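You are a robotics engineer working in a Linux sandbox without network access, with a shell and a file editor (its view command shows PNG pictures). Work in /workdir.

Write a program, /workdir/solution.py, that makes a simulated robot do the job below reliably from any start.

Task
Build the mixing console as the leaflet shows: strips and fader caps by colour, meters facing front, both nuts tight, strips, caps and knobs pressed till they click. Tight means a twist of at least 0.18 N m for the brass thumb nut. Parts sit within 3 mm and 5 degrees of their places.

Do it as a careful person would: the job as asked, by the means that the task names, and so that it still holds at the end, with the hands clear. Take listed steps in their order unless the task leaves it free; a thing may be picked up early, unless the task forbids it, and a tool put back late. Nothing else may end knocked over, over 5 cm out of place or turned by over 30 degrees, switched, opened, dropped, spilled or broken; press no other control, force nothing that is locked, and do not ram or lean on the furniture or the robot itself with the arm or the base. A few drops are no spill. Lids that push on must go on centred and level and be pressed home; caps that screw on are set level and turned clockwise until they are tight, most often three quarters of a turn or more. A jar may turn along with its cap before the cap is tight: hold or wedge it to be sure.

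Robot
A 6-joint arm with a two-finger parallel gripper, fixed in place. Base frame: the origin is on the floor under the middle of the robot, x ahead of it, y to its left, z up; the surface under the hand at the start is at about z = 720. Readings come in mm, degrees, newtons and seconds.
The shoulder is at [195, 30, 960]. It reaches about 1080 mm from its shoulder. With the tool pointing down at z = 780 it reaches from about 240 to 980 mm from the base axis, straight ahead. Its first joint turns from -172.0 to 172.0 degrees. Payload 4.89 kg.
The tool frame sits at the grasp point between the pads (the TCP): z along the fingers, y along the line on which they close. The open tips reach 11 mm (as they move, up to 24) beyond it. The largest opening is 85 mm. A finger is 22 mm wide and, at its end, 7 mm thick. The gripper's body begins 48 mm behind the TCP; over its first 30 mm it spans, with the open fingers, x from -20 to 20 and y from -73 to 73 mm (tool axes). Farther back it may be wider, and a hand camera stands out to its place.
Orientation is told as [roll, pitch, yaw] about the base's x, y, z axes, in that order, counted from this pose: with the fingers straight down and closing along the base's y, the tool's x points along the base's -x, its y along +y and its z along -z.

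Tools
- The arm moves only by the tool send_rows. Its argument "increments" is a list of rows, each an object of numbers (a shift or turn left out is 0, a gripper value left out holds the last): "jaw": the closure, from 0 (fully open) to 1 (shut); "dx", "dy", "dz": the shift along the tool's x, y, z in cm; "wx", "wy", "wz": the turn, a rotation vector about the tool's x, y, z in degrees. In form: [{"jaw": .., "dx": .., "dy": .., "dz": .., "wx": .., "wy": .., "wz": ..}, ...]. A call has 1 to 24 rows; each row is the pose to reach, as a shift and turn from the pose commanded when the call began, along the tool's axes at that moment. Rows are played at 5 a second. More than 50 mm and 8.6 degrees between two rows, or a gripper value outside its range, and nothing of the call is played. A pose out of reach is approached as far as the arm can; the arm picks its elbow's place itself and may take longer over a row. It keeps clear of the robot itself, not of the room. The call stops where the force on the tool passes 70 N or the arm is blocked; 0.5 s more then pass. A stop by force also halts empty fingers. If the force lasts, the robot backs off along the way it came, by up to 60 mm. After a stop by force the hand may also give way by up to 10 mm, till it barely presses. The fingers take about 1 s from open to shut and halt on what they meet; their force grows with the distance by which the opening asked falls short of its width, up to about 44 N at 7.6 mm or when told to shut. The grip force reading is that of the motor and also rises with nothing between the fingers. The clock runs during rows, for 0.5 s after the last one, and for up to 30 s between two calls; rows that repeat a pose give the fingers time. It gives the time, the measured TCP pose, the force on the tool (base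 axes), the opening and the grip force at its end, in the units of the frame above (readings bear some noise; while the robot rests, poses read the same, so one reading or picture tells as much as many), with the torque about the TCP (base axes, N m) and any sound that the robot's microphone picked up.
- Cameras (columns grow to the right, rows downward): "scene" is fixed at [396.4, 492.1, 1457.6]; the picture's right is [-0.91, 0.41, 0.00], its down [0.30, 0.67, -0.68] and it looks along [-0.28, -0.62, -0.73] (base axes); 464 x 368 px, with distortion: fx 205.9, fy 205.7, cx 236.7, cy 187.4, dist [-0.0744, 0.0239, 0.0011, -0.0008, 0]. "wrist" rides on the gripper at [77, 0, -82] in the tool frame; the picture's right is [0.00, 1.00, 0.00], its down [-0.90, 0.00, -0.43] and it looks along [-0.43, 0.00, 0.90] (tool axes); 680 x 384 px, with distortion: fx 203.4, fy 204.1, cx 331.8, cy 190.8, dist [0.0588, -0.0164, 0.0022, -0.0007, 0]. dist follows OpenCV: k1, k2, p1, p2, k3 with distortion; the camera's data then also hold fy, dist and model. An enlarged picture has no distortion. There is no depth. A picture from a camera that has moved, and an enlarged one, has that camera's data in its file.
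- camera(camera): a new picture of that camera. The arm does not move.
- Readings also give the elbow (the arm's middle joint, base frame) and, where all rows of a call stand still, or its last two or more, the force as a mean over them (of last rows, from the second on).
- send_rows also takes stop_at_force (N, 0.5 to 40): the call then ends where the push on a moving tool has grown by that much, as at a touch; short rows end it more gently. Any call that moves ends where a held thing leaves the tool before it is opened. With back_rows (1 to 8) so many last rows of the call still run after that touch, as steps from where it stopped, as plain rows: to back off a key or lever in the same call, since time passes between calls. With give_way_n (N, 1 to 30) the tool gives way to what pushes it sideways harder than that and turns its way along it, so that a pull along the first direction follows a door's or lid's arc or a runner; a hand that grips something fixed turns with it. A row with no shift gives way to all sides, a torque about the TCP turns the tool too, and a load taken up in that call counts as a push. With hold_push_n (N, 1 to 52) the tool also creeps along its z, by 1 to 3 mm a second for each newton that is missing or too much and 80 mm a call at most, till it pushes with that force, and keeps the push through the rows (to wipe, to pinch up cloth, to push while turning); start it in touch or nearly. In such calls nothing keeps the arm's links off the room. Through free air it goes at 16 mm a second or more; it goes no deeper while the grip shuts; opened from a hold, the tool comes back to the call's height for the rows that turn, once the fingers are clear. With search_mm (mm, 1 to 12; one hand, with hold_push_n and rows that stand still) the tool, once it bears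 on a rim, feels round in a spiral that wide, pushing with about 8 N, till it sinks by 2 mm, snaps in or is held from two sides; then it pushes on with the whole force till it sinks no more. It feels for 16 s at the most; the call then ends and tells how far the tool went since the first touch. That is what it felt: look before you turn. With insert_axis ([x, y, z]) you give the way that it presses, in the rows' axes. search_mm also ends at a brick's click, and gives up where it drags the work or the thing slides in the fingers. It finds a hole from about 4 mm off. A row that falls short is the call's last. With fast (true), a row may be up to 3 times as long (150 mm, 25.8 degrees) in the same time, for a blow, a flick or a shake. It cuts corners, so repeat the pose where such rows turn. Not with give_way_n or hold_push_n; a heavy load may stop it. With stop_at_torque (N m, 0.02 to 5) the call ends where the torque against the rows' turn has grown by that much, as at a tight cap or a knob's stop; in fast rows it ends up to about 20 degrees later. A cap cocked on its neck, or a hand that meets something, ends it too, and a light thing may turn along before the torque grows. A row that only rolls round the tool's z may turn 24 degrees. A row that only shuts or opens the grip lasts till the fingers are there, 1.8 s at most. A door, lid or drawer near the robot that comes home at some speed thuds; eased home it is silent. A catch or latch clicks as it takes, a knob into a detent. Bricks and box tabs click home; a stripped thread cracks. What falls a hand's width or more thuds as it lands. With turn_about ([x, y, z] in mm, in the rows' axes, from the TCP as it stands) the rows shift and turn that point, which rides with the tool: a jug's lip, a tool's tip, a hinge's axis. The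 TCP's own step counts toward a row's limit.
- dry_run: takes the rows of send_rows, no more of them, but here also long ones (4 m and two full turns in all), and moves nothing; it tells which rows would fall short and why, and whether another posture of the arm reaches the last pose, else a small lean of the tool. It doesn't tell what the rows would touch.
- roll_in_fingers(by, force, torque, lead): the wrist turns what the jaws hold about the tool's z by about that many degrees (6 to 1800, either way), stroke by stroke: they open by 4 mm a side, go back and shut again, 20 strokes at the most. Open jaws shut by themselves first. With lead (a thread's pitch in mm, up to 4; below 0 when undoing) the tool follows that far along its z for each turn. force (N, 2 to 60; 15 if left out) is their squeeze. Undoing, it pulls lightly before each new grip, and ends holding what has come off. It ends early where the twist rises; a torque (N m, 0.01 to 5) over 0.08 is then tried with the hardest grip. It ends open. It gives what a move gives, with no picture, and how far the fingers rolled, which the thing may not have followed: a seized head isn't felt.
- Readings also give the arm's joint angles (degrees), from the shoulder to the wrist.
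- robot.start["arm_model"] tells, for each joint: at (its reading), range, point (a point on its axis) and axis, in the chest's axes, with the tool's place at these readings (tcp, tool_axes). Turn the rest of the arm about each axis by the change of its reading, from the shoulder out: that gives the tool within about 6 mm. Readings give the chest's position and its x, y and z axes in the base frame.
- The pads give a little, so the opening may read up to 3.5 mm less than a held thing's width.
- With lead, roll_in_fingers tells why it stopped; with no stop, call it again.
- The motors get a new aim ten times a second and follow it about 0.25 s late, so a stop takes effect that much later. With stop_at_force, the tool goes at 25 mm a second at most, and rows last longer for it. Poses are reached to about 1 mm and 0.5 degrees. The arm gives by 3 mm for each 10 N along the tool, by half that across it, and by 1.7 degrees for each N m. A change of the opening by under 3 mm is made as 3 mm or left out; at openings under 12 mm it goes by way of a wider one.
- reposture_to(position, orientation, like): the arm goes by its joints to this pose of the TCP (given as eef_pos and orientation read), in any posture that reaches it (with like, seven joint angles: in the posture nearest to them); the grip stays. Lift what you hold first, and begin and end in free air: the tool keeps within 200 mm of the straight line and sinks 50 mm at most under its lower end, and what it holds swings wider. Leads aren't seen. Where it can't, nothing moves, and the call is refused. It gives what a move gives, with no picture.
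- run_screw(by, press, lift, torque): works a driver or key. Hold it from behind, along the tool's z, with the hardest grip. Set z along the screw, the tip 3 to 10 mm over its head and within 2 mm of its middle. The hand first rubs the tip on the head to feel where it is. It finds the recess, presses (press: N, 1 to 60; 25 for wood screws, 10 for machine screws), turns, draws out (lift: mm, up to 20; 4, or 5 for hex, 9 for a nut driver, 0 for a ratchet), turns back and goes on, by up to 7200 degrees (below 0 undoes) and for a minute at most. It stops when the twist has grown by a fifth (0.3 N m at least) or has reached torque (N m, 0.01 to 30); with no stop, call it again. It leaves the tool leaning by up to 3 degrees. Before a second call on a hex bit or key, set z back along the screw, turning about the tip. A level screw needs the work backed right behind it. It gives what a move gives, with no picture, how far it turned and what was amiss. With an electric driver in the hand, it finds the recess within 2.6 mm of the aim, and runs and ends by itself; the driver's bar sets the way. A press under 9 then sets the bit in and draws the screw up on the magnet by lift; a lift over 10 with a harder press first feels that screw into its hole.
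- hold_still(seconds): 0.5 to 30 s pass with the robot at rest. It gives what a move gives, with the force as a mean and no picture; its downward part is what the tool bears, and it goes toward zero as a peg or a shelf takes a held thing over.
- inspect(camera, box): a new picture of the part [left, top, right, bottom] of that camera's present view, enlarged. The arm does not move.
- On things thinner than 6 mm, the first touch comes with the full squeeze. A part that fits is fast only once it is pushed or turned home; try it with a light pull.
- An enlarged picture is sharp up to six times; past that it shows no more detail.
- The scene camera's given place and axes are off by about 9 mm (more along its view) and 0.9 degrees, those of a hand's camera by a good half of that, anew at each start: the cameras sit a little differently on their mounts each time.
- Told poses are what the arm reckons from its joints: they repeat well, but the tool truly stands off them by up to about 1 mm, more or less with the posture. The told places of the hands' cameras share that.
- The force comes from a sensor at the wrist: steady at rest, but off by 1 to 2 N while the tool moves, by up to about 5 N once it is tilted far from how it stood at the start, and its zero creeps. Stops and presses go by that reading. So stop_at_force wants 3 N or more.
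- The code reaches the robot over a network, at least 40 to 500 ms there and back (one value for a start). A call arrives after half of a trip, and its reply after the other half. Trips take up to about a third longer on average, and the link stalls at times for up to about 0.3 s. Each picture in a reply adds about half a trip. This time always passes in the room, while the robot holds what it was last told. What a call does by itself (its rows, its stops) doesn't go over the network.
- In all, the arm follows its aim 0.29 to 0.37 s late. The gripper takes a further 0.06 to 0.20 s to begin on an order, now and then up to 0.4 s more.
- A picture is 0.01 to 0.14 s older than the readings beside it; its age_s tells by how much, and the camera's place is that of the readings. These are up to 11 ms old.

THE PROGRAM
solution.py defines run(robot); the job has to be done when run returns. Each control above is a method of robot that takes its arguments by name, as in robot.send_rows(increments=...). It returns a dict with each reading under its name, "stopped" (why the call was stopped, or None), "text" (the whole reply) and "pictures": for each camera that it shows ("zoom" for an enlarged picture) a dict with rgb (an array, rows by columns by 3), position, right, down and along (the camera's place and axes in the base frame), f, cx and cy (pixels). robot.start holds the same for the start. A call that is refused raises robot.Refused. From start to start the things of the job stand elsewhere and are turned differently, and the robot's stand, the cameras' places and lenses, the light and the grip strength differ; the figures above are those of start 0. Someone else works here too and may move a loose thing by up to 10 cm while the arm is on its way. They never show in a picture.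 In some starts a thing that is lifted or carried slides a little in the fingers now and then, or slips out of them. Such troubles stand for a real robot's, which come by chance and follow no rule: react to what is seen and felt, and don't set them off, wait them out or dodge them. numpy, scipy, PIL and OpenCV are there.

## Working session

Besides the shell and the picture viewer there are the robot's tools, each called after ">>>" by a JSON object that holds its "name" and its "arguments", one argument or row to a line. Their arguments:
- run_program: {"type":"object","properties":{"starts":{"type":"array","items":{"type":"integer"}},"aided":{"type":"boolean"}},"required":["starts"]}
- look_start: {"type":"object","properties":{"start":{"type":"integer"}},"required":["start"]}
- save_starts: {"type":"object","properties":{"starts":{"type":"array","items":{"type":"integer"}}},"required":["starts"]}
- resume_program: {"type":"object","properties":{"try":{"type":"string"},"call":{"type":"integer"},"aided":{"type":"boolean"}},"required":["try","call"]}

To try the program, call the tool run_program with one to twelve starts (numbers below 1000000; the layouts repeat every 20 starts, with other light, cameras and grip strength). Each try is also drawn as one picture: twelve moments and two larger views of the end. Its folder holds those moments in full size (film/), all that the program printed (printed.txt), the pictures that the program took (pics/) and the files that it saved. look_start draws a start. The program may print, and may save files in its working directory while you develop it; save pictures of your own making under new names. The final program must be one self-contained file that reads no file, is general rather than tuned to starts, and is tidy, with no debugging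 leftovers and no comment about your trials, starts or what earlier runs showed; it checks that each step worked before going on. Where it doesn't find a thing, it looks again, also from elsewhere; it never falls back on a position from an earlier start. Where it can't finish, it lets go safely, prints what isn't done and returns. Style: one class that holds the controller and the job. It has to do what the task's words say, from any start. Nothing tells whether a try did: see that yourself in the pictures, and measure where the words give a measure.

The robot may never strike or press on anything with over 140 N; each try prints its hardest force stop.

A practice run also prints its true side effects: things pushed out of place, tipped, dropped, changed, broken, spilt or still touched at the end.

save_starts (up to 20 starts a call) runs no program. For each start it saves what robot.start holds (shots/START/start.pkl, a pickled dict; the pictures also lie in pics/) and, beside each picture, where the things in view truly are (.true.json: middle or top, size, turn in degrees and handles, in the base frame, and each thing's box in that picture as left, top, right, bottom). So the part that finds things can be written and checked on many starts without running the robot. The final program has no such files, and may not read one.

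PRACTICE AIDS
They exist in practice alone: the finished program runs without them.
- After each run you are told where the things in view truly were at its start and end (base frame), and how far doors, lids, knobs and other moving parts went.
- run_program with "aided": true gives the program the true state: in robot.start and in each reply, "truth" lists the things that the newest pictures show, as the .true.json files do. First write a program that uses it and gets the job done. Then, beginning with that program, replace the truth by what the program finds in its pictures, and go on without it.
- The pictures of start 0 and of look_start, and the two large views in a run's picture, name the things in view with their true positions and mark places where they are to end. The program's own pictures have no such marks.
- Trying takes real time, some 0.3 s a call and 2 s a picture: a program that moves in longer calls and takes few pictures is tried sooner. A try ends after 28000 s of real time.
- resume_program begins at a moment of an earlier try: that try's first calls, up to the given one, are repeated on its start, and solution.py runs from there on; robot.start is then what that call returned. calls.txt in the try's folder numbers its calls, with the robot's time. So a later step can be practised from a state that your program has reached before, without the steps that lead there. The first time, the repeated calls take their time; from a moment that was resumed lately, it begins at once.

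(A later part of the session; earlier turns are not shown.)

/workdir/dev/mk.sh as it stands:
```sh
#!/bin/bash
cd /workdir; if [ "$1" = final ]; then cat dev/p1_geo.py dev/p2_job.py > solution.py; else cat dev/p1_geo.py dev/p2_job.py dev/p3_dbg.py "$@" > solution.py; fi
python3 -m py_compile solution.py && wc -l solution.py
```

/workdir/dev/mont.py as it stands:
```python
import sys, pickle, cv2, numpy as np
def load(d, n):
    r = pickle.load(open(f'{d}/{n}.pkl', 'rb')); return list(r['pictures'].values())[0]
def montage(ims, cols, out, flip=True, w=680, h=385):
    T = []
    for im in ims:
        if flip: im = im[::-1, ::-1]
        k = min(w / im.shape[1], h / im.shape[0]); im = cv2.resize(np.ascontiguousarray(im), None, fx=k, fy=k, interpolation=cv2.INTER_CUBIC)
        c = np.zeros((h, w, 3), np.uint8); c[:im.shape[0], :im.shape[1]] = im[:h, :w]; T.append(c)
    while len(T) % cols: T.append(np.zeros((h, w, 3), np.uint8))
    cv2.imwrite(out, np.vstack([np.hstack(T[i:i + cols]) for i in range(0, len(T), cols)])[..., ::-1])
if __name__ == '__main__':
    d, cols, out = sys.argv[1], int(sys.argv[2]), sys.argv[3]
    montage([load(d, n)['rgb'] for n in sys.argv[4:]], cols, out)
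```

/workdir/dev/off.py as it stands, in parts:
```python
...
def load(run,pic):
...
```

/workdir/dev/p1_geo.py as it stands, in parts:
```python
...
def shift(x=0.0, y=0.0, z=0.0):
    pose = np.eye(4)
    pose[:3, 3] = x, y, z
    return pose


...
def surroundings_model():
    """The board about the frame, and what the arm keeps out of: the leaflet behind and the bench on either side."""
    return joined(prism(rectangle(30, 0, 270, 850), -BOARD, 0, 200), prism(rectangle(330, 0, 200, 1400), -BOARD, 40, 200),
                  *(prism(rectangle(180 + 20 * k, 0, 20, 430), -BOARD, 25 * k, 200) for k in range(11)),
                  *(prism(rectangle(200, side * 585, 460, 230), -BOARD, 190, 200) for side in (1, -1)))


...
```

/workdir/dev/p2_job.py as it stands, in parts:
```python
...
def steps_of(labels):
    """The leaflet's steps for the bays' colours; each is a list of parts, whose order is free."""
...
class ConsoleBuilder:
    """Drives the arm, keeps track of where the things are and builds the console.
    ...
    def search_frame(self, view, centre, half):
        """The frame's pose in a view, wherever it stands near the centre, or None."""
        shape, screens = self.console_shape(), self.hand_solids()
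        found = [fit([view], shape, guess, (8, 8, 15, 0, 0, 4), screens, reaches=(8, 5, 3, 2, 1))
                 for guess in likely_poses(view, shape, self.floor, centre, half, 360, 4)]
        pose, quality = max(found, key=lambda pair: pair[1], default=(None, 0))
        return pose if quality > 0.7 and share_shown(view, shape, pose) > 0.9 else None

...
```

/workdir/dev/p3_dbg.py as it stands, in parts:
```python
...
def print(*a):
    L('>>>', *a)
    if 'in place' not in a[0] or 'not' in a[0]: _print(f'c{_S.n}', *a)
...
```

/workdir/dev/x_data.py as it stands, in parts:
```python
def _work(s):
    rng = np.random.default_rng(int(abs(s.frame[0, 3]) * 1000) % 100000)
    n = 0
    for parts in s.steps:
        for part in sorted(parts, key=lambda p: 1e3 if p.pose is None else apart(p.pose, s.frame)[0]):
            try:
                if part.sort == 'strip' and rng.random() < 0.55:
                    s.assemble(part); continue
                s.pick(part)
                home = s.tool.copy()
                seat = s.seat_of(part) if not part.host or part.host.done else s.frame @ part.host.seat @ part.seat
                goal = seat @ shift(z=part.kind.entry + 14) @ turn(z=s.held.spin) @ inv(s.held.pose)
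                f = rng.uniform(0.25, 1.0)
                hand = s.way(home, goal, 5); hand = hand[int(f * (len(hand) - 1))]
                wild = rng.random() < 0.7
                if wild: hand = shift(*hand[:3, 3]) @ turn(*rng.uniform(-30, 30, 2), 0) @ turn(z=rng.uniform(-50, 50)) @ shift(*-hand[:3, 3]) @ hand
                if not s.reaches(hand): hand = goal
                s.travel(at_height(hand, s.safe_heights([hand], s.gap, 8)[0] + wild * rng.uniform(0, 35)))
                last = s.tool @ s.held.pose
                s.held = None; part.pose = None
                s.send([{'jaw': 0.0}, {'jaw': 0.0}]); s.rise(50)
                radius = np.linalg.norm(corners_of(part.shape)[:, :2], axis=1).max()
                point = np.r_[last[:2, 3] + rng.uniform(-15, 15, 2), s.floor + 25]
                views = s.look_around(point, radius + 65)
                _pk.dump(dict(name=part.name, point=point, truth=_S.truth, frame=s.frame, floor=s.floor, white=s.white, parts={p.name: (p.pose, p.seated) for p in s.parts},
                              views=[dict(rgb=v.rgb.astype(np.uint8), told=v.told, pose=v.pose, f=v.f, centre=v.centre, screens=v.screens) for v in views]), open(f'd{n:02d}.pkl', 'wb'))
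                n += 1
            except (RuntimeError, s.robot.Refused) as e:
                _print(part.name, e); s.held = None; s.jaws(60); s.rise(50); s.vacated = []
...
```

>>> {"name": "run_program", "arguments": {
  "starts": [41,42,43,44,45,46],
  "aided": true
}}

```text
start 41: the program ran to its end; ended at 349 s after 206 calls; force stops 0; side effects: none; picture: runs/019_start41/film.png
truly, at the start (base frame, mm): meter bridge middle [697.0, -558.0, 769.0], turned -90.0 degrees; red channel strip middle [587.0, 15.0, 770.0], turned -90.0 degrees; yellow channel strip middle [599.0, -85.0, 770.0], turned -90.0 degrees; green channel strip middle [587.0, 115.0, 770.0], turned -90.0 degrees; blue channel strip middle [599.0, -35.0, 770.0], turned -90.0 degrees; white main strip middle [587.0, 65.0, 769.0], turned -90.0 degrees; brass thumb nut middle [632.0, -495.0, 755.0], turned -90.0 degrees; brass thumb nut middle [632.0, -565.0, 755.0], turned -90.0 degrees; red fader cap middle [515.0, -555.0, 754.0], turned -102.0 degrees; yellow fader cap middle [515.0, -455.0, 754.0], turned -96.0 degrees; green fader cap middle [515.0, -655.0, 754.0], turned -90.0 degrees; blue fader cap middle [515.0, -505.0, 754.0], turned -84.0 degrees; white fader cap middle [515.0, -605.0, 754.0], turned -78.0 degrees; gain knob middle [575.0, -460.0, 755.0], turned -90.0 degrees; gain knob middle [575.0, -510.0, 755.0], turned -40.0 degrees; gain knob middle [575.0, -560.0, 755.0], turned 10.0 degrees
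truly, at the end (base frame, mm): meter bridge middle [720.0, -422.0, 766.0], turned -92.0 degrees; red channel strip middle [558.0, -177.0, 797.0], turned 180.0 degrees; yellow channel strip middle [572.0, -224.0, 784.0], turned -90.0 degrees; green channel strip middle [619.0, -94.0, 764.0], turned -104.0 degrees; blue channel strip middle [572.0, -316.0, 784.0], turned -90.0 degrees; white main strip middle [574.0, -273.0, 794.0], turned 91.0 degrees; brass thumb nut middle [655.0, -427.0, 755.0], turned -114.0 degrees; brass thumb nut middle [636.0, -229.0, 794.0], turned -111.0 degrees; red fader cap middle [515.0, -555.0, 754.0], turned -102.0 degrees; yellow fader cap middle [556.0, -367.0, 768.0], turned -96.0 degrees; green fader cap middle [515.0, -655.0, 754.0], turned -90.0 degrees; blue fader cap middle [527.0, -367.0, 773.0], turned 4.0 degrees; white fader cap middle [515.0, -605.0, 754.0], turned -78.0 degrees; gain knob middle [575.0, -460.0, 755.0], turned -90.0 degrees; gain knob middle [575.0, -510.0, 755.0], turned -40.0 degrees; gain knob middle [575.0, -560.0, 755.0], turned 10.0 degrees
white strip it slipped out of the fingers
(robot))
         ~~~~^^^^^^^^^^^^^^^
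  File "solution.py", line 1224, in run
    ConsoleBuilder(robot).build()
    ~~~~~~~~~~~~~~~~~~~~~~~~~~~^^
  File "solution.py", line 1215, in build
    self.work()
    ~~~~~~~~~^^
  File "solution.py", line 1325, in _work
    s.pick(part)
    ~~~~~~^^^^^^
  File "solution.py", line 1040, in pick
    plan = self.approach(part)
  File "solution.py", line 1028, in approach
    plan = self.plan(part)
  File "solution.py", line 1272, in g
    r = f(s, *a, **k); return r
  File "solution.py", line 1002, in plan
    seat = self.seat_of(part)
  File "solution.py", line 788, in seat_of
    return (part.host.pose if part.host else self.frame) @ part.seat
           ~~~~~~~~~~~~~~~~~~~~~~~~~~~~~~~~~~~~~~~~~~~~~~^~~~~~~~~~~
ValueError: matmul: Input operand 0 does not have enough dimensions (has 0, gufunc core with signature (n?,k),(k,m?)->(n?,m?) requires 1)

clock 348.5 calls 206 cpu 13 real 167

start 42: the program ran to its end; ended at 278 s after 157 calls; force stops 1, the hardest at 74 N; side effects: none; picture: runs/019_start42/film.png
truly, at the start (base frame, mm): meter bridge middle [697.0, -408.0, 769.0], turned -90.0 degrees; red channel strip middle [587.0, 165.0, 770.0], turned -90.0 degrees; yellow channel strip middle [599.0, 65.0, 770.0], turned -90.0 degrees; green channel strip middle [587.0, 265.0, 770.0], turned -90.0 degrees; blue channel strip middle [599.0, 115.0, 770.0], turned -90.0 degrees; white main strip middle [587.0, 215.0, 769.0], turned -90.0 degrees; brass thumb nut middle [632.0, -345.0, 755.0], turned -90.0 degrees; brass thumb nut middle [632.0, -415.0, 755.0], turned -90.0 degrees; red fader cap middle [515.0, -405.0, 754.0], turned -102.0 degrees; yellow fader cap middle [515.0, -305.0, 754.0], turned -96.0 degrees; green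 fader cap middle [515.0, -505.0, 754.0], turned -90.0 degrees; blue fader cap middle [515.0, -355.0, 754.0], turned -84.0 degrees; white fader cap middle [515.0, -455.0, 754.0], turned -78.0 degrees; gain knob middle [575.0, -310.0, 755.0], turned -90.0 degrees; gain knob middle [575.0, -360.0, 755.0], turned -40.0 degrees; gain knob middle [575.0, -410.0, 755.0], turned 10.0 degrees
truly, at the end (base frame, mm): meter bridge middle [721.0, -200.0, 766.0], turned -84.0 degrees; red channel strip middle [572.0, -38.0, 794.0], turned -90.0 degrees; yellow channel strip middle [574.0, -144.0, 800.0], turned 94.0 degrees; green channel strip middle [582.0, 192.0, 770.0], turned -87.0 degrees; blue channel strip middle [540.0, -102.0, 800.0], turned 94.0 degrees; white main strip middle [582.0, 93.0, 764.0], turned -95.0 degrees; brass thumb nut middle [698.0, -302.0, 759.0], turned -69.0 degrees; brass thumb nut middle [632.0, -280.0, 755.0], turned -91.0 degrees; red fader cap middle [515.0, -405.0, 754.0], turned -102.0 degrees; yellow fader cap middle [515.0, -305.0, 754.0], turned -96.0 degrees; green fader cap middle [515.0, -505.0, 754.0], turned -90.0 degrees; blue fader cap middle [515.0, -355.0, 754.0], turned -84.0 degrees; white fader cap middle [515.0, -455.0, 754.0], turned -78.0 degrees; gain knob middle [575.0, -310.0, 755.0], turned -90.0 degrees; gain knob middle [575.0, -360.0, 755.0], turned -40.0 degrees; gain knob middle [575.0, -410.0, 755.0], turned 10.0 degrees
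red strip the arm fell short (stopped in row 6: the force on the tool passed its limit at 74 N (the readings are from after the stop); the commanded pose is now the measured one)
white strip it slipped out of the fingers
green strip it slipped out of the fingers
(robot))
         ~~~~^^^^^^^^^^^^^^^
  File "solution.py", line 1224, in run
    ConsoleBuilder(robot).build()
    ~~~~~~~~~~~~~~~~~~~~~~~~~~~^^
  File "solution.py", line 1215, in build
    self.work()
    ~~~~~~~~~^^
  File "solution.py", line 1325, in _work
    s.pick(part)
    ~~~~~~^^^^^^
  File "solution.py", line 1040, in pick
    plan = self.approach(part)
  File "solution.py", line 1028, in approach
    plan = self.plan(part)
  File "solution.py", line 1272, in g
    r = f(s, *a, **k); return r
  File "solution.py", line 1002, in plan
    seat = self.seat_of(part)
  File "solution.py", line 788, in seat_of
    return (part.host.pose if part.host else self.frame) @ part.seat
           ~~~~~~~~~~~~~~~~~~~~~~~~~~~~~~~~~~~~~~~~~~~~~~^~~~~~~~~~~
ValueError: matmul: Input operand 0 does not have enough dimensions (has 0, gufunc core with signature (n?,k),(k,m?)->(n?,m?) requires 1)

clock 277.7 calls 157 cpu 13 real 143

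start 43: the program ran to its end; ended at 396 s after 224 calls; force stops 0; side effects: none; picture: runs/019_start43/film.png
truly, at the start (base frame, mm): meter bridge middle [597.0, -508.0, 769.0], turned -90.0 degrees; red channel strip middle [487.0, 65.0, 770.0], turned -90.0 degrees; yellow channel strip middle [499.0, -35.0, 770.0], turned -90.0 degrees; green channel strip middle [487.0, 165.0, 770.0], turned -90.0 degrees; blue channel strip middle [499.0, 15.0, 770.0], turned -90.0 degrees; white main strip middle [487.0, 115.0, 769.0], turned -90.0 degrees; brass thumb nut middle [532.0, -445.0, 755.0], turned -90.0 degrees; brass thumb nut middle [532.0, -515.0, 755.0], turned -90.0 degrees; red fader cap middle [415.0, -505.0, 754.0], turned -102.0 degrees; yellow fader cap middle [415.0, -405.0, 754.0], turned -96.0 degrees; green fader cap middle [415.0, -605.0, 754.0], turned -90.0 degrees; blue fader cap middle [415.0, -455.0, 754.0], turned -84.0 degrees; white fader cap middle [415.0, -555.0, 754.0], turned -78.0 degrees; gain knob middle [475.0, -410.0, 755.0], turned -90.0 degrees; gain knob middle [475.0, -460.0, 755.0], turned -40.0 degrees; gain knob middle [475.0, -510.0, 755.0], turned 10.0 degrees
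truly, at the end (base frame, mm): meter bridge middle [617.0, -324.0, 766.0], turned -93.0 degrees; red channel strip middle [495.0, -216.0, 802.0], turned 101.0 degrees; yellow channel strip middle [473.0, -174.0, 785.0], turned -90.0 degrees; green channel strip middle [457.0, 29.0, 770.0], turned -102.0 degrees; blue channel strip middle [472.0, -266.0, 784.0], turned -90.0 degrees; white main strip middle [482.0, -317.0, 801.0], turned -84.0 degrees; brass thumb nut middle [530.0, -373.0, 755.0], turned 30.0 degrees; brass thumb nut middle [549.0, -348.0, 795.0], turned -78.0 degrees; red fader cap middle [415.0, -505.0, 754.0], turned -102.0 degrees; green fader cap middle [415.0, -605.0, 754.0], turned -90.0 degrees; blue fader cap middle [435.0, -343.0, 802.0], turned 34.0 degrees; white fader cap middle [415.0, -555.0, 754.0], turned -78.0 degrees; gain knob middle [475.0, -410.0, 755.0], turned -90.0 degrees; gain knob middle [475.0, -460.0, 755.0], turned -40.0 degrees; gain knob middle [475.0, -510.0, 755.0], turned 10.0 degrees; gain knob middle [475.0, -560.0, 755.0], turned 60.0 degrees
(robot))
         ~~~~^^^^^^^^^^^^^^^
  File "solution.py", line 1224, in run
    ConsoleBuilder(robot).build()
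    ~~~~~~~~~~~~~~~~~~~~~~~~~~~^^
  File "solution.py", line 1215, in build
    self.work()
    ~~~~~~~~~^^
  File "solution.py", line 1325, in _work
    s.pick(part)
    ~~~~~~^^^^^^
  File "solution.py", line 1040, in pick
    plan = self.approach(part)
  File "solution.py", line 1028, in approach
    plan = self.plan(part)
  File "solution.py", line 1272, in g
    r = f(s, *a, **k); return r
  File "solution.py", line 1002, in plan
    seat = self.seat_of(part)
  File "solution.py", line 788, in seat_of
    return (part.host.pose if part.host else self.frame) @ part.seat
           ~~~~~~~~~~~~~~~~~~~~~~~~~~~~~~~~~~~~~~~~~~~~~~^~~~~~~~~~~
ValueError: matmul: Input operand 0 does not have enough dimensions (has 0, gufunc core with signature (n?,k),(k,m?)->(n?,m?) requires 1)

clock 396.2 calls 224 cpu 15 real 197

start 44: the program ran to its end; ended at 397 s after 184 calls; force stops 0; side effects: none; picture: runs/019_start44/film.png
truly, at the start (base frame, mm): meter bridge middle [647.0, -558.0, 769.0], turned -90.0 degrees; red channel strip middle [537.0, 15.0, 770.0], turned -90.0 degrees; yellow channel strip middle [549.0, -85.0, 770.0], turned -90.0 degrees; green channel strip middle [537.0, 115.0, 770.0], turned -90.0 degrees; blue channel strip middle [549.0, -35.0, 770.0], turned -90.0 degrees; white main strip middle [537.0, 65.0, 769.0], turned -90.0 degrees; brass thumb nut middle [582.0, -495.0, 755.0], turned -90.0 degrees; brass thumb nut middle [582.0, -565.0, 755.0], turned -90.0 degrees; red fader cap middle [465.0, -555.0, 754.0], turned -102.0 degrees; yellow fader cap middle [465.0, -455.0, 754.0], turned -96.0 degrees; green fader cap middle [465.0, -655.0, 754.0], turned -90.0 degrees; blue fader cap middle [465.0, -505.0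, 754.0], turned -84.0 degrees; white fader cap middle [465.0, -605.0, 754.0], turned -78.0 degrees; gain knob middle [525.0, -460.0, 755.0], turned -90.0 degrees; gain knob middle [525.0, -510.0, 755.0], turned -40.0 degrees; gain knob middle [525.0, -560.0, 755.0], turned 10.0 degrees
truly, at the end (base frame, mm): meter bridge middle [659.0, -363.0, 766.0], turned -93.0 degrees; red channel strip middle [523.0, -104.0, 764.0], turned -97.0 degrees; yellow channel strip middle [528.0, -291.0, 804.0], turned -79.0 degrees; green channel strip middle [605.0, -34.0, 770.0], turned -66.0 degrees; blue channel strip middle [517.0, -249.0, 798.0], turned -63.0 degrees; white main strip middle [500.0, -197.0, 798.0], turned -56.0 degrees; brass thumb nut middle [592.0, -277.0, 796.0], turned -92.0 degrees; brass thumb nut middle [554.0, -443.0, 755.0], turned 90.0 degrees; red fader cap middle [465.0, -555.0, 754.0], turned -102.0 degrees; yellow fader cap middle [465.0, -455.0, 754.0], turned -96.0 degrees; green fader cap middle [465.0, -655.0, 754.0], turned -90.0 degrees; blue fader cap middle [465.0, -505.0, 754.0], turned -84.0 degrees; white fader cap middle [465.0, -605.0, 754.0], turned -78.0 degrees; gain knob middle [525.0, -460.0, 755.0], turned -90.0 degrees; gain knob middle [525.0, -510.0, 755.0], turned -40.0 degrees; gain knob middle [525.0, -560.0, 755.0], turned 10.0 degrees
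(robot))
         ~~~~^^^^^^^^^^^^^^^
  File "solution.py", line 1224, in run
    ConsoleBuilder(robot).build()
    ~~~~~~~~~~~~~~~~~~~~~~~~~~~^^
  File "solution.py", line 1215, in build
    self.work()
    ~~~~~~~~~^^
  File "solution.py", line 1325, in _work
    s.pick(part)
    ~~~~~~^^^^^^
  File "solution.py", line 1040, in pick
    plan = self.approach(part)
  File "solution.py", line 1028, in approach
    plan = self.plan(part)
  File "solution.py", line 1272, in g
    r = f(s, *a, **k); return r
  File "solution.py", line 1002, in plan
    seat = self.seat_of(part)
  File "solution.py", line 788, in seat_of
    return (part.host.pose if part.host else self.frame) @ part.seat
           ~~~~~~~~~~~~~~~~~~~~~~~~~~~~~~~~~~~~~~~~~~~~~~^~~~~~~~~~~
ValueError: matmul: Input operand 0 does not have enough dimensions (has 0, gufunc core with signature (n?,k),(k,m?)->(n?,m?) requires 1)

clock 395.9 calls 184 cpu 12 real 176

start 45: the program ran to its end; ended at 302 s after 170 calls; force stops 0; side effects: none; picture: runs/019_start45/film.png
truly, at the start (base frame, mm): meter bridge middle [647.0, -558.0, 769.0], turned -90.0 degrees; red channel strip middle [537.0, 15.0, 770.0], turned -90.0 degrees; yellow channel strip middle [549.0, -85.0, 770.0], turned -90.0 degrees; green channel strip middle [537.0, 115.0, 770.0], turned -90.0 degrees; blue channel strip middle [549.0, -35.0, 770.0], turned -90.0 degrees; white main strip middle [537.0, 65.0, 769.0], turned -90.0 degrees; brass thumb nut middle [582.0, -495.0, 755.0], turned -90.0 degrees; brass thumb nut middle [582.0, -565.0, 755.0], turned -90.0 degrees; red fader cap middle [465.0, -555.0, 754.0], turned -102.0 degrees; yellow fader cap middle [465.0, -455.0, 754.0], turned -96.0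 degrees; green fader cap middle [465.0, -655.0, 754.0], turned -90.0 degrees; blue fader cap middle [465.0, -505.0, 754.0], turned -84.0 degrees; white fader cap middle [465.0, -605.0, 754.0], turned -78.0 degrees; gain knob middle [525.0, -460.0, 755.0], turned -90.0 degrees; gain knob middle [525.0, -510.0, 755.0], turned -40.0 degrees; gain knob middle [525.0, -560.0, 755.0], turned 10.0 degrees
truly, at the end (base frame, mm): meter bridge middle [628.0, -452.0, 778.0], turned -126.0 degrees; yellow channel strip middle [526.0, -288.0, 798.0], turned -83.0 degrees; green channel strip middle [530.0, -144.0, 802.0], turned 91.0 degrees; brass thumb nut middle [580.0, -500.0, 756.0], turned -80.0 degrees; brass thumb nut middle [582.0, -565.0, 755.0], turned -90.0 degrees; red fader cap middle [465.0, -555.0, 754.0], turned -102.0 degrees; yellow fader cap middle [465.0, -455.0, 754.0], turned -96.0 degrees; green fader cap middle [465.0, -655.0, 754.0], turned -90.0 degrees; blue fader cap middle [465.0, -505.0, 754.0], turned -84.0 degrees; white fader cap middle [465.0, -605.0, 754.0], turned -78.0 degrees; gain knob middle [525.0, -460.0, 755.0], turned -90.0 degrees; gain knob middle [525.0, -510.0, 755.0], turned -40.0 degrees; gain knob middle [525.0, -560.0, 755.0], turned 10.0 degrees; gain knob middle [525.0, -610.0, 755.0], turned 60.0 degrees; badge press plunger middle [720.0, -790.0, 857.0], slid to -0.0 (shut 0.0, open 31.0); badge die slide middle [709.0, -790.0, 742.0], slid to 0.0 (shut 0.0, open 100.0)
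truly, parts that move: badge press plunger slides from 0 (shut) to 31 (open) mm: -0 at the start, -0 to -0 on the way, -0 at the end; badge die slide slides from 0 (shut) to 100 (open) mm: 0 at the start, 0 to 0 on the way, 0 at the end
c14 console frame: the console frame is not to be seen
blue strip something stood in the way
left nut gone
right nut the fingers met something
(robot))
         ~~~~^^^^^^^^^^^^^^^
  File "solution.py", line 1224, in run
    ConsoleBuilder(robot).build()
    ~~~~~~~~~~~~~~~~~~~~~~~~~~~^^
  File "solution.py", line 1215, in build
    self.work()
    ~~~~~~~~~^^
  File "solution.py", line 1325, in _work
    s.pick(part)
    ~~~~~~^^^^^^
  File "solution.py", line 1040, in pick
    plan = self.approach(part)
  File "solution.py", line 1028, in approach
    plan = self.plan(part)
  File "solution.py", line 1272, in g
    r = f(s, *a, **k); return r
  File "solution.py", line 1002, in plan
    seat = self.seat_of(part)
  File "solution.py", line 788, in seat_of
    return (part.host.pose if part.host else self.frame) @ part.seat
           ~~~~~~~~~~~~~~~~~~~~~~~~~~~~~~~~~~~~~~~~~~~~~~^~~~~~~~~~~
ValueError: matmul: Input operand 0 does not have enough dimensions (has 0, gufunc core with signature (n?,k),(k,m?)->(n?,m?) requires 1)

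clock 301.6 calls 170 cpu 19 real 151

start 46: the program ran to its end; ended at 268 s after 158 calls; force stops 0; side effects: none; picture: runs/019_start46/film.png
truly, at the start (base frame, mm): meter bridge middle [697.0, -508.0, 769.0], turned -90.0 degrees; red channel strip middle [587.0, 65.0, 770.0], turned -90.0 degrees; yellow channel strip middle [599.0, -35.0, 770.0], turned -90.0 degrees; green channel strip middle [587.0, 165.0, 770.0], turned -90.0 degrees; blue channel strip middle [599.0, 15.0, 770.0], turned -90.0 degrees; white main strip middle [587.0, 115.0, 769.0], turned -90.0 degrees; brass thumb nut middle [632.0, -445.0, 755.0], turned -90.0 degrees; brass thumb nut middle [632.0, -515.0, 755.0], turned -90.0 degrees; red fader cap middle [515.0, -505.0, 754.0], turned -102.0 degrees; yellow fader cap middle [515.0, -405.0, 754.0], turned -96.0 degrees; green fader cap middle [515.0, -605.0, 754.0], turned -90.0 degrees; blue fader cap middle [515.0, -455.0, 754.0], turned -84.0 degrees; white fader cap middle [515.0, -555.0, 754.0], turned -78.0 degrees; gain knob middle [575.0, -410.0, 755.0], turned -90.0 degrees; gain knob middle [575.0, -460.0, 755.0], turned -40.0 degrees; gain knob middle [575.0, -510.0, 755.0], turned 10.0 degrees
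truly, at the end (base frame, mm): meter bridge middle [746.0, -316.0, 768.0], turned -96.0 degrees; red channel strip middle [555.0, -282.0, 792.0], turned 89.0 degrees; yellow channel strip middle [716.0, -221.0, 770.0], turned -21.0 degrees; green channel strip middle [595.0, -2.0, 764.0], turned -100.0 degrees; blue channel strip middle [555.0, -64.0, 764.0], turned -91.0 degrees; white main strip middle [572.0, -225.0, 799.0], turned -79.0 degrees; brass thumb nut middle [639.0, -194.0, 792.0], turned -88.0 degrees; brass thumb nut middle [653.0, -441.0, 755.0], turned -74.0 degrees; red fader cap middle [515.0, -505.0, 754.0], turned -102.0 degrees; yellow fader cap middle [515.0, -405.0, 754.0], turned -96.0 degrees; green fader cap middle [515.0, -605.0, 754.0], turned -90.0 degrees; blue fader cap middle [515.0, -455.0, 754.0], turned -84.0 degrees; white fader cap middle [515.0, -555.0, 754.0], turned -78.0 degrees; gain knob middle [575.0, -410.0, 755.0], turned -90.0 degrees; gain knob middle [575.0, -460.0, 755.0], turned -40.0 degrees; gain knob middle [575.0, -510.0, 755.0], turned 10.0 degrees
yellow strip it slipped out of the fingers
blue strip it slipped out of the fingers
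red strip it slipped out of the fingers
white strip it slipped out of the fingers
(robot))
         ~~~~^^^^^^^^^^^^^^^
  File "solution.py", line 1224, in run
    ConsoleBuilder(robot).build()
    ~~~~~~~~~~~~~~~~~~~~~~~~~~~^^
  File "solution.py", line 1215, in build
    self.work()
    ~~~~~~~~~^^
  File "solution.py", line 1325, in _work
    s.pick(part)
    ~~~~~~^^^^^^
  File "solution.py", line 1040, in pick
    plan = self.approach(part)
  File "solution.py", line 1028, in approach
    plan = self.plan(part)
  File "solution.py", line 1272, in g
    r = f(s, *a, **k); return r
  File "solution.py", line 1002, in plan
    seat = self.seat_of(part)
  File "solution.py", line 788, in seat_of
    return (part.host.pose if part.host else self.frame) @ part.seat
           ~~~~~~~~~~~~~~~~~~~~~~~~~~~~~~~~~~~~~~~~~~~~~~^~~~~~~~~~~
ValueError: matmul: Input operand 0 does not have enough dimensions (has 0, gufunc core with signature (n?,k),(k,m?)->(n?,m?) requires 1)

clock 268.1 calls 158 cpu 14 real 138
```

```bash
cd /workdir; for r in 41 42 46; do echo == $r; grep -h "calib" runs/019_start$r/log.txt | cut -c1-120; grep -B3 -A0 "left the tool" runs/019_start$r/log.txt | grep -v "landed\|^--" | cut -c1-170; done; echo; grep -n "frame" runs/019_start45/log.txt | head -5 | cut -c1-250; ls runs/019_*/d*.pkl | wc -l
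```

```text
== 41
[  30.8 c19] calib [-0.19 -3.31  2.02  0.31  0.36  0.34] [579.96, -270.08, 748.08, 0.0, 0.0, -0.03] ['red', 'yellow', 'g
[ 138.4 c97] TRUE red channel strip [559.0, -171.0, 797.0] yaw -90.0 tilt 90 [779.0, 814.0]
[ 138.4 c97] TRUE white main strip [581.0, -272.0, 794.0] yaw -178.0 tilt 145 [759.0, 829.0]
[ 142.7 c97]    send_rows  [567.6, -288.8, 862.4] [0.1, 0.0, 0.1] F [-0.3, -0.3, 0.2] g 0.0 stopped in row 19: the held thing left the tool; the commanded pose is now the
== 42
[  32.0 c19] calib [  0.3   -0.3  -13.13  -0.56  -0.1   -0.2 ] [579.43, -120.03, 748.9, 0.0, 0.0, -0.03] ['red', 'yellow
[ 150.8 c94] TRUE yellow channel strip [574.0, -145.0, 800.0] yaw -176.0 tilt 143 [772.0, 829.0]
[ 150.8 c94] TRUE blue channel strip [540.0, -101.0, 800.0] yaw -177.0 tilt 132 [773.0, 827.0]
[ 150.8 c94] TRUE white main strip [582.0, 97.0, 768.0] yaw -5.0 tilt 69 [745.0, 790.0]
[ 154.4 c94]    send_rows  [569.4, -57.6, 845.9] [0.2, 0.0, 0.0] F [-0.1, 0.8, -0.2] g 0.0 stops so far: 1, the hardest at 74 N | stopped in row 15: the held thing left t
[ 168.5 c102]    send_rows  [579.4, 264.7, 807.1] [0.1, 0.0, 0.0] F [0.3, 0.7, -1.6] g 32.0 stops so far: 1, the hardest at 74 N
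[ 168.5 c103] TRUE green channel strip [582.0, 192.0, 770.0] yaw 3.0 tilt 0 [748.0, 792.0]
[ 170.4 c103]    send_rows  [574.9, 155.9, 813.8] [-7.5, 6.1, 5.1] F [-0.5, 0.6, -0.8] g 0.0 stops so far: 1, the hardest at 74 N | stopped in row 6: the held thing left 
== 46
[  32.3 c19] calib [-1.1  -1.51 -1.69 -0.07 -0.07  0.34] [579.76, -220.43, 748.23, 0.0, 0.0, 0.0] ['red', 'yellow', 'gre
[  67.5 c53]    send_rows  [654.0, -39.1, 824.4] [0.1, 0.0, -0.8] F [0.2, 0.1, -1.6] g 31.9 
[  67.5 c54] TRUE yellow channel strip [621.0, -93.0, 810.0] yaw 27.0 tilt 3 [786.0, 835.0]
[  69.4 c54]    send_rows  [597.6, -124.9, 863.7] [0.0, 0.1, -0.2] F [0.4, 0.5, -0.1] g 0.0 stopped in row 6: the held thing left the tool; the commanded pose is now the 
[  81.9 c63] TRUE yellow channel strip [619.0, -109.0, 809.0] yaw 26.0 tilt 15 [774.0, 844.0]
[  81.9 c63] TRUE blue channel strip [555.0, -39.0, 764.0] yaw 11.0 tilt 83 [746.0, 783.0]
[  84.3 c63]    send_rows  [577.5, -140.4, 845.1] [0.2, -0.1, 0.2] F [-0.1, 1.1, 0.0] g 0.0 stopped in row 9: the held thing left the tool; the commanded pose is now the 
[  97.2 c72] TRUE red channel strip [578.0, -112.0, 817.0] yaw 29.0 tilt 29 [771.0, 863.0]
[  97.2 c72] TRUE yellow channel strip [633.0, -129.0, 822.0] yaw 50.0 tilt 60 [772.0, 872.0]
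[  97.2 c72] TRUE blue channel strip [556.0, -55.0, 764.0] yaw 0.0 tilt 83 [745.0, 782.0]
[ 100.3 c72]    send_rows  [565.8, -123.2, 861.8] [1.3, -1.0, 1.1] F [0.5, -0.7, 0.1] g 0.0 stopped in row 11: the held thing left the tool; the commanded pose is now the
[ 113.3 c81] TRUE yellow channel strip [716.0, -221.0, 770.0] yaw 69.0 tilt 0 [748.0, 792.0]
[ 113.3 c81] TRUE blue channel strip [554.0, -63.0, 764.0] yaw -1.0 tilt 83 [746.0, 783.0]
[ 113.3 c81] TRUE white main strip [572.0, -252.0, 803.0] yaw -1.0 tilt 0 [782.0, 824.0]
[ 118.1 c81]    send_rows  [565.9, -273.8, 844.4] [0.1, -0.2, 0.1] F [0.6, 0.1, 0.8] g 0.0 stopped in row 21: the held thing left the tool; the commanded pose is now the 

31:[  30.7 c14] frame None [0.69, 0.53, 0.55, 0.68, 0.11, 0.09, 0.09, 0.14, 0.67, 0.53, 0.53, 0.52, 0.21, 0.2, 0.22, 0.23, 0.65, 0.51, 0.53, 0.65, 0.21, 0.23, 0.12, 0.15]
32:[  30.7 c14] >>> console frame: the console frame is not to be seen
35:[  35.8 c16] frame [521.27, -267.76, 747.02, 0.0, 0.0, 0.29] [0.7, 0.53, 0.55, 0.38]
311:    return (part.host.pose if part.host else self.frame) @ part.seat
37
```

```bash
cd /workdir; grep -E "calib|seek q|HELD|PLACE|SITS|>>>" runs/019_start45/log.txt | cut -c1-330 | head -12; cat > dev/data.py <<'EOF'
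exec(open('/workdir/dev/off.py').read().split("if __name__")[0])
import time
def drop(path):
    d=pickle.load(open(path,'rb'))
    b=ConsoleBuilder(types.SimpleNamespace(start=_start))
    b.frame=b.site=d['frame']; b.floor=d['floor']; b.white=d['white']; b.surroundings=surroundings_model()
    b.steps=steps_of(['red','yellow','green','blue','white']); b.parts=[p for s in b.steps for p in s]
    for p in b.parts: p.pose,p.seated=d['parts'][p.name]
    b.P={p.name:p for p in b.parts}; b.tool=shift(0,0,2000)
    views=[]
    for v in d['views']:
        rgb=v['rgb'].astype(np.float32)
        views.append(Record(rgb=rgb,tone=np.sqrt(rgb+8),told=v['told'],pose=v['pose'],blurred={},f=v['f'],dist=None,centre=v['centre'],size=np.array(rgb.shape[1::-1]),screens=v['screens']))
    part=b.P[d['name']]
    key={'strip':f'{part.colour} ','bridge':'meter','nut':'brass','cap':f'{part.colour} fader','knob':'gain'}[part.sort]
    T=[o for o in d['truth'] if o['name'].startswith(key) and (part.sort!='strip' or 'strip' in o['name'])]
    T.sort(key=lambda o:np.linalg.norm(np.array(o['centre'][:2])-d['point'][:2]))
    return b,part,views,d['point'],T
FILES=sorted(glob.glob('/workdir/runs/*/d[0-9]*.pkl'))
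if __name__=='__main__':
    for i,f in enumerate(FILES):
        b,part,views,point,T=drop(f)
        print(i,f[14:],part.name,[(np.round(np.array(o['centre'])-point).tolist(),o['tilt']) for o in T[:1]])
EOF
python3 dev/data.py
```

```text
[  30.7 c14] >>> console frame: the console frame is not to be seen
[  64.7 c33] calib [ 0.07  4.81  0.73 -0.46 -0.32  0.14] [529.04, -269.5, 748.18, 0.0, 0.0, -0.01] ['red', 'yellow', 'green', 'blue', 'white'] [222.29 227.13 223.66] [0.85, 0.79, 0.74, 0.77, 0.86, 0.74, 0.8, 0.79]
[  67.0 c47] seek q [0.94, 0.71, 0.89, 0.73, 0.9, 0.66, 0.75, 0.3, 0.0, 0.32, 0.07, 0.32, 0.0, 0.34, 0.08, 0.34, 0.06, 0.0, 0.36, 0.33, 0.05, 0.34, 0.08, 0.98, 0.99, 0.96, 1.0, 0.96, 0.99, 0.9, 1.0]
[  77.2 c54] seek q [0.52, 0.51, 0.6, 0.58, 0.57, 0.43, 0.49, 0.35, 0.37, 0.52, 0.64, 0.41, 0.39, 0.51, 0.56, 0.47, 0.43, 0.4, 0.39, 0.49, 0.44, 0.83, 0.81, 0.87, 0.83, 0.87, 0.83, 0.82, 0.78, 0.69, 0.67]
[ 286.3 c162] seek q [0.23, 0.18, 0.27, 0.7, 0.96, 0.73, 0.91, 0.69, 0.96, 0.71, 0.92, 0.25, 0.0, 0.3, 0.0, 0.41, 0.08, 0.33, 0.05, 0.3, 0.07, 0.27, 0.0, 0.42, 0.08, 0.3, 0.08, 0.96, 0.99, 0.92, 0.99]
0 019_start41/d00.pkl red strip [([4.0, -9.0, 28.0], 41)]
1 019_start41/d01.pkl green strip [([40.0, 71.0, -9.0], 83)]
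2 019_start41/d02.pkl meter bridge [([60.0, -14.0, -7.0], 95)]
3 019_start41/d03.pkl right nut [([-2.0, -8.0, -18.0], 0)]
4 019_start41/d04.pkl left nut [([-15.0, 13.0, 21.0], 5)]
5 019_start41/d05.pkl yellow fader cap [([27.0, -13.0, -5.0], 0)]
6 019_start41/d06.pkl blue fader cap [([-6.0, -13.0, -0.0], 90)]
7 019_start42/d00.pkl yellow strip [([-7.0, 12.0, 27.0], 39)]
8 019_start42/d01.pkl blue strip [([-21.0, 59.0, 26.0], 56)]
9 019_start42/d02.pkl meter bridge [([48.0, 6.0, -8.0], 95)]
10 019_start42/d03.pkl right nut [([38.0, -35.0, -15.0], 44)]
11 019_start42/d04.pkl left nut [([9.0, -15.0, -19.0], 0)]
12 019_start43/d00.pkl red strip [([9.0, -4.0, 32.0], 21)]
13 019_start43/d01.pkl white strip [([10.0, 0.0, 29.0], 39)]
14 019_start43/d02.pkl green strip [([4.0, -9.0, -4.0], 0)]
15 019_start43/d03.pkl meter bridge [([62.0, 17.0, -8.0], 95)]
16 019_start43/d04.pkl right nut [([-29.0, -43.0, -19.0], 180)]
17 019_start43/d05.pkl left nut [([4.0, -5.0, 21.0], 0)]
18 019_start43/d06.pkl yellow fader cap [([10.0, 3.0, -5.0], 90)]
19 019_start43/d07.pkl blue fader cap [([3.0, -31.0, 28.0], 52)]
20 019_start44/d00.pkl yellow strip [([19.0, 10.0, 31.0], 0)]
21 019_start44/d01.pkl blue strip [([-12.0, -2.0, 28.0], 39)]
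22 019_start44/d02.pkl red strip [([40.0, 32.0, -9.0], 83)]
23 019_start44/d03.pkl white strip [([-17.0, 27.0, 25.0], 83)]
24 019_start44/d04.pkl green strip [([3.0, -0.0, -3.0], 0)]
25 019_start44/d05.pkl meter bridge [([30.0, 9.0, -7.0], 95)]
26 019_start44/d06.pkl left nut [([8.0, 3.0, 23.0], 25)]
27 019_start44/d07.pkl right nut [([-53.0, -45.0, -18.0], 0)]
28 019_start45/d00.pkl yellow strip [([14.0, -16.0, 21.0], 39)]
29 019_start45/d01.pkl red strip [([-25.0, 57.0, -9.0], 83)]
30 019_start45/d02.pkl white strip [([14.0, -3.0, 24.0], 32)]
31 019_start45/d03.pkl green strip [([19.0, 63.0, 29.0], 90)]
32 019_start45/d04.pkl meter bridge [([-20.0, -15.0, 5.0], 8)]
33 019_start46/d00.pkl green strip [([38.0, 74.0, -9.0], 83)]
34 019_start46/d01.pkl meter bridge [([88.0, 10.0, -5.0], 167)]
35 019_start46/d02.pkl left nut [([-18.0, -5.0, 19.0], 30)]
36 019_start46/d03.pkl right nut [([-3.0, -3.0, -18.0], 0)]
```

```bash
cd /workdir; sed -i 's/return pose if quality > 0.7 and share_shown/return pose if quality > self.SEEN and share_shown/' dev/p2_job.py
sed -e "s/if part.sort == 'strip' and rng.random() < 0.55:/if part.sort in ('strip', 'bridge'):/" -e "s/except (RuntimeError, s.robot.Refused) as e/except Exception as e/" -e "s/uniform(-30, 30, 2)/uniform(-38, 38, 2)/" -e "s/rng.random() < 0.7/rng.random() < 0.85/" dev/x_data.py > dev/x_data2.py; dev/mk.sh dev/x_data2.py
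```

```text
1349 solution.py
```

>>> {"name": "run_program", "arguments": {
  "starts": [47,48,49,52],
  "aided": true
}}

```text
start 47: the program ran to its end; ended at 731 s after 339 calls; force stops 0; side effects: none; picture: runs/020_start47/film.png
truly, at the start (base frame, mm): meter bridge middle [597.0, -508.0, 769.0], turned -90.0 degrees; red channel strip middle [487.0, 65.0, 770.0], turned -90.0 degrees; yellow channel strip middle [499.0, -35.0, 770.0], turned -90.0 degrees; green channel strip middle [487.0, 165.0, 770.0], turned -90.0 degrees; blue channel strip middle [499.0, 15.0, 770.0], turned -90.0 degrees; white main strip middle [487.0, 115.0, 769.0], turned -90.0 degrees; brass thumb nut middle [532.0, -445.0, 755.0], turned -90.0 degrees; brass thumb nut middle [532.0, -515.0, 755.0], turned -90.0 degrees; red fader cap middle [415.0, -505.0, 754.0], turned -102.0 degrees; yellow fader cap middle [415.0, -405.0, 754.0], turned -96.0 degrees; green fader cap middle [415.0, -605.0, 754.0], turned -90.0 degrees; blue fader cap middle [415.0, -455.0, 754.0], turned -84.0 degrees; white fader cap middle [415.0, -555.0, 754.0], turned -78.0 degrees; gain knob middle [475.0, -410.0, 755.0], turned -90.0 degrees; gain knob middle [475.0, -460.0, 755.0], turned -40.0 degrees; gain knob middle [475.0, -510.0, 755.0], turned 10.0 degrees
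truly, at the end (base frame, mm): meter bridge middle [547.0, -219.0, 807.0], turned -90.0 degrees; red channel strip middle [472.0, -128.0, 784.0], turned -90.0 degrees; yellow channel strip middle [472.0, -174.0, 784.0], turned -90.0 degrees; green channel strip middle [472.0, -220.0, 784.0], turned -90.0 degrees; blue channel strip middle [472.0, -266.0, 784.0], turned -90.0 degrees; white main strip middle [472.0, -312.0, 783.0], turned -90.0 degrees; brass thumb nut middle [492.0, -372.0, 755.0], turned 82.0 degrees; brass thumb nut middle [572.0, -368.0, 755.0], turned 137.0 degrees; red fader cap middle [157.0, -235.0, 731.0], turned -179.0 degrees; yellow fader cap middle [436.0, -174.0, 803.0], turned -97.0 degrees; green fader cap middle [513.0, -240.0, 798.0], turned -118.0 degrees; blue fader cap middle [423.0, -382.0, 754.0], turned -91.0 degrees; white fader cap middle [424.0, -411.0, 754.0], turned -95.0 degrees; gain knob middle [499.0, -297.0, 801.0], turned -89.0 degrees; gain knob middle [418.0, -289.0, 797.0], turned 34.0 degrees; gain knob middle [472.0, -363.0, 755.0], turned 86.0 degrees
c339 not done: left nut, right nut, red fader cap, yellow fader cap, green fader cap, blue fader cap, white fader cap, knob of the red strip, knob of the yellow strip, knob of the green strip, knob of the blue strip
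clock 730.8 calls 339 cpu 17 real 313

start 48: the program ran to its end; ended at 637 s after 316 calls; force stops 0; side effects: none; picture: runs/020_start48/film.png
truly, at the start (base frame, mm): meter bridge middle [597.0, -558.0, 769.0], turned -90.0 degrees; red channel strip middle [487.0, 15.0, 770.0], turned -90.0 degrees; yellow channel strip middle [499.0, -85.0, 770.0], turned -90.0 degrees; green channel strip middle [487.0, 115.0, 770.0], turned -90.0 degrees; blue channel strip middle [499.0, -35.0, 770.0], turned -90.0 degrees; white main strip middle [487.0, 65.0, 769.0], turned -90.0 degrees; brass thumb nut middle [532.0, -495.0, 755.0], turned -90.0 degrees; brass thumb nut middle [532.0, -565.0, 755.0], turned -90.0 degrees; red fader cap middle [415.0, -555.0, 754.0], turned -102.0 degrees; yellow fader cap middle [415.0, -455.0, 754.0], turned -96.0 degrees; green fader cap middle [415.0, -655.0, 754.0], turned -90.0 degrees; blue fader cap middle [415.0, -505.0, 754.0], turned -84.0 degrees; white fader cap middle [415.0, -605.0, 754.0], turned -78.0 degrees; gain knob middle [475.0, -460.0, 755.0], turned -90.0 degrees; gain knob middle [475.0, -510.0, 755.0], turned -40.0 degrees; gain knob middle [475.0, -560.0, 755.0], turned 10.0 degrees
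truly, at the end (base frame, mm): meter bridge middle [547.0, -271.0, 807.0], turned -90.0 degrees; red channel strip middle [472.0, -178.0, 784.0], turned -90.0 degrees; yellow channel strip middle [472.0, -224.0, 784.0], turned -90.0 degrees; green channel strip middle [472.0, -270.0, 784.0], turned -90.0 degrees; blue channel strip middle [472.0, -316.0, 784.0], turned -90.0 degrees; white main strip middle [472.0, -362.0, 783.0], turned -90.0 degrees; brass thumb nut middle [552.0, -454.0, 755.0], turned -82.0 degrees; brass thumb nut middle [525.0, -399.0, 795.0], turned -93.0 degrees; red fader cap middle [430.0, -201.0, 796.0], turned -90.0 degrees; yellow fader cap middle [242.0, -532.0, 726.0], turned 127.0 degrees; green fader cap middle [458.0, -269.0, 800.0], turned 34.0 degrees; blue fader cap middle [392.0, -432.0, 759.0], turned -61.0 degrees; white fader cap middle [467.0, -438.0, 755.0], turned -53.0 degrees; gain knob middle [475.0, -460.0, 755.0], turned -90.0 degrees; gain knob middle [476.0, -482.0, 756.0], turned -4.0 degrees; gain knob middle [464.0, -293.0, 797.0], turned -105.0 degrees
knob of the blue strip the fingers met something
knob of the yellow strip gone
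c316 not done: left nut, right nut, red fader cap, yellow fader cap, green fader cap, blue fader cap, white fader cap, knob of the red strip, knob of the yellow strip, knob of the green strip, knob of the blue strip
clock 636.8 calls 316 cpu 18 real 293

start 49: the program ran to its end; ended at 646 s after 372 calls; force stops 0; side effects: none; picture: runs/020_start49/film.png
truly, at the start (base frame, mm): meter bridge middle [697.0, -458.0, 769.0], turned -90.0 degrees; red channel strip middle [587.0, 115.0, 770.0], turned -90.0 degrees; yellow channel strip middle [599.0, 15.0, 770.0], turned -90.0 degrees; green channel strip middle [587.0, 215.0, 770.0], turned -90.0 degrees; blue channel strip middle [599.0, 65.0, 770.0], turned -90.0 degrees; white main strip middle [587.0, 165.0, 769.0], turned -90.0 degrees; brass thumb nut middle [632.0, -395.0, 755.0], turned -90.0 degrees; brass thumb nut middle [632.0, -465.0, 755.0], turned -90.0 degrees; red fader cap middle [515.0, -455.0, 754.0], turned -102.0 degrees; yellow fader cap middle [515.0, -355.0, 754.0], turned -96.0 degrees; green fader cap middle [515.0, -555.0, 754.0], turned -90.0 degrees; blue fader cap middle [515.0, -405.0, 754.0], turned -84.0 degrees; white fader cap middle [515.0, -505.0, 754.0], turned -78.0 degrees; gain knob middle [575.0, -360.0, 755.0], turned -90.0 degrees; gain knob middle [575.0, -410.0, 755.0], turned -40.0 degrees; gain knob middle [575.0, -460.0, 755.0], turned 10.0 degrees
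truly, at the end (base frame, mm): meter bridge middle [646.0, -171.0, 807.0], turned -90.0 degrees; red channel strip middle [572.0, -78.0, 784.0], turned -90.0 degrees; yellow channel strip middle [572.0, -124.0, 784.0], turned -90.0 degrees; green channel strip middle [572.0, -170.0, 784.0], turned -90.0 degrees; blue channel strip middle [572.0, -216.0, 784.0], turned -90.0 degrees; white main strip middle [572.0, -262.0, 783.0], turned -90.0 degrees; brass thumb nut middle [646.0, -396.0, 755.0], turned -99.0 degrees; red fader cap middle [539.0, -352.0, 754.0], turned -118.0 degrees; yellow fader cap middle [322.0, -98.0, 726.0], turned -120.0 degrees; green fader cap middle [526.0, -423.0, 754.0], turned -101.0 degrees; blue fader cap middle [527.0, -277.0, 800.0], turned -73.0 degrees; white fader cap middle [528.0, -329.0, 754.0], turned -82.0 degrees; gain knob middle [585.0, -352.0, 755.0], turned -95.0 degrees; gain knob middle [580.0, -321.0, 756.0], turned 2.0 degrees; gain knob middle [599.0, -193.0, 797.0], turned -75.0 degrees; gain knob middle [622.0, -240.0, 798.0], turned -103.0 degrees
c372 not done: left nut, right nut, red fader cap, yellow fader cap, green fader cap, blue fader cap, white fader cap, knob of the red strip, knob of the yellow strip, knob of the green strip, knob of the blue strip
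clock 645.6 calls 372 cpu 24 real 320

start 52: the program ran to its end; ended at 656 s after 341 calls; force stops 0; side effects: none; picture: runs/020_start52/film.png
truly, at the start (base frame, mm): meter bridge middle [797.0, -408.0, 769.0], turned -90.0 degrees; red channel strip middle [687.0, 165.0, 770.0], turned -90.0 degrees; yellow channel strip middle [699.0, 65.0, 770.0], turned -90.0 degrees; green channel strip middle [687.0, 265.0, 770.0], turned -90.0 degrees; blue channel strip middle [699.0, 115.0, 770.0], turned -90.0 degrees; white main strip middle [687.0, 215.0, 769.0], turned -90.0 degrees; brass thumb nut middle [732.0, -345.0, 755.0], turned -90.0 degrees; brass thumb nut middle [732.0, -415.0, 755.0], turned -90.0 degrees; red fader cap middle [615.0, -405.0, 754.0], turned -102.0 degrees; yellow fader cap middle [615.0, -305.0, 754.0], turned -96.0 degrees; green fader cap middle [615.0, -505.0, 754.0], turned -90.0 degrees; blue fader cap middle [615.0, -355.0, 754.0], turned -84.0 degrees; white fader cap middle [615.0, -455.0, 754.0], turned -78.0 degrees; gain knob middle [675.0, -310.0, 755.0], turned -90.0 degrees; gain knob middle [675.0, -360.0, 755.0], turned -40.0 degrees; gain knob middle [675.0, -410.0, 755.0], turned 10.0 degrees
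truly, at the end (base frame, mm): meter bridge middle [747.0, -120.0, 807.0], turned -90.0 degrees; red channel strip middle [673.0, -28.0, 784.0], turned -90.0 degrees; yellow channel strip middle [672.0, -74.0, 784.0], turned -90.0 degrees; green channel strip middle [672.0, -120.0, 784.0], turned -90.0 degrees; blue channel strip middle [672.0, -166.0, 784.0], turned -90.0 degrees; white main strip middle [672.0, -212.0, 783.0], turned -90.0 degrees; brass thumb nut middle [728.0, -273.0, 755.0], turned 60.0 degrees; brass thumb nut middle [731.0, -20.0, 799.0], turned -92.0 degrees; red fader cap middle [422.0, 11.0, 726.0], turned 21.0 degrees; yellow fader cap middle [539.0, -214.0, 731.0], turned -96.0 degrees; green fader cap middle [614.0, -327.0, 754.0], turned -95.0 degrees; blue fader cap middle [622.0, -301.0, 754.0], turned -103.0 degrees; white fader cap middle [654.0, -327.0, 759.0], turned -157.0 degrees; gain knob middle [684.0, -266.0, 755.0], turned -91.0 degrees; gain knob middle [688.0, -97.0, 797.0], turned 90.0 degrees; gain knob middle [693.0, -126.0, 802.0], turned -63.0 degrees
c341 not done: left nut, right nut, red fader cap, yellow fader cap, green fader cap, blue fader cap, white fader cap, knob of the red strip, knob of the yellow strip, knob of the green strip, knob of the blue strip
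clock 655.6 calls 341 cpu 18 real 300
```

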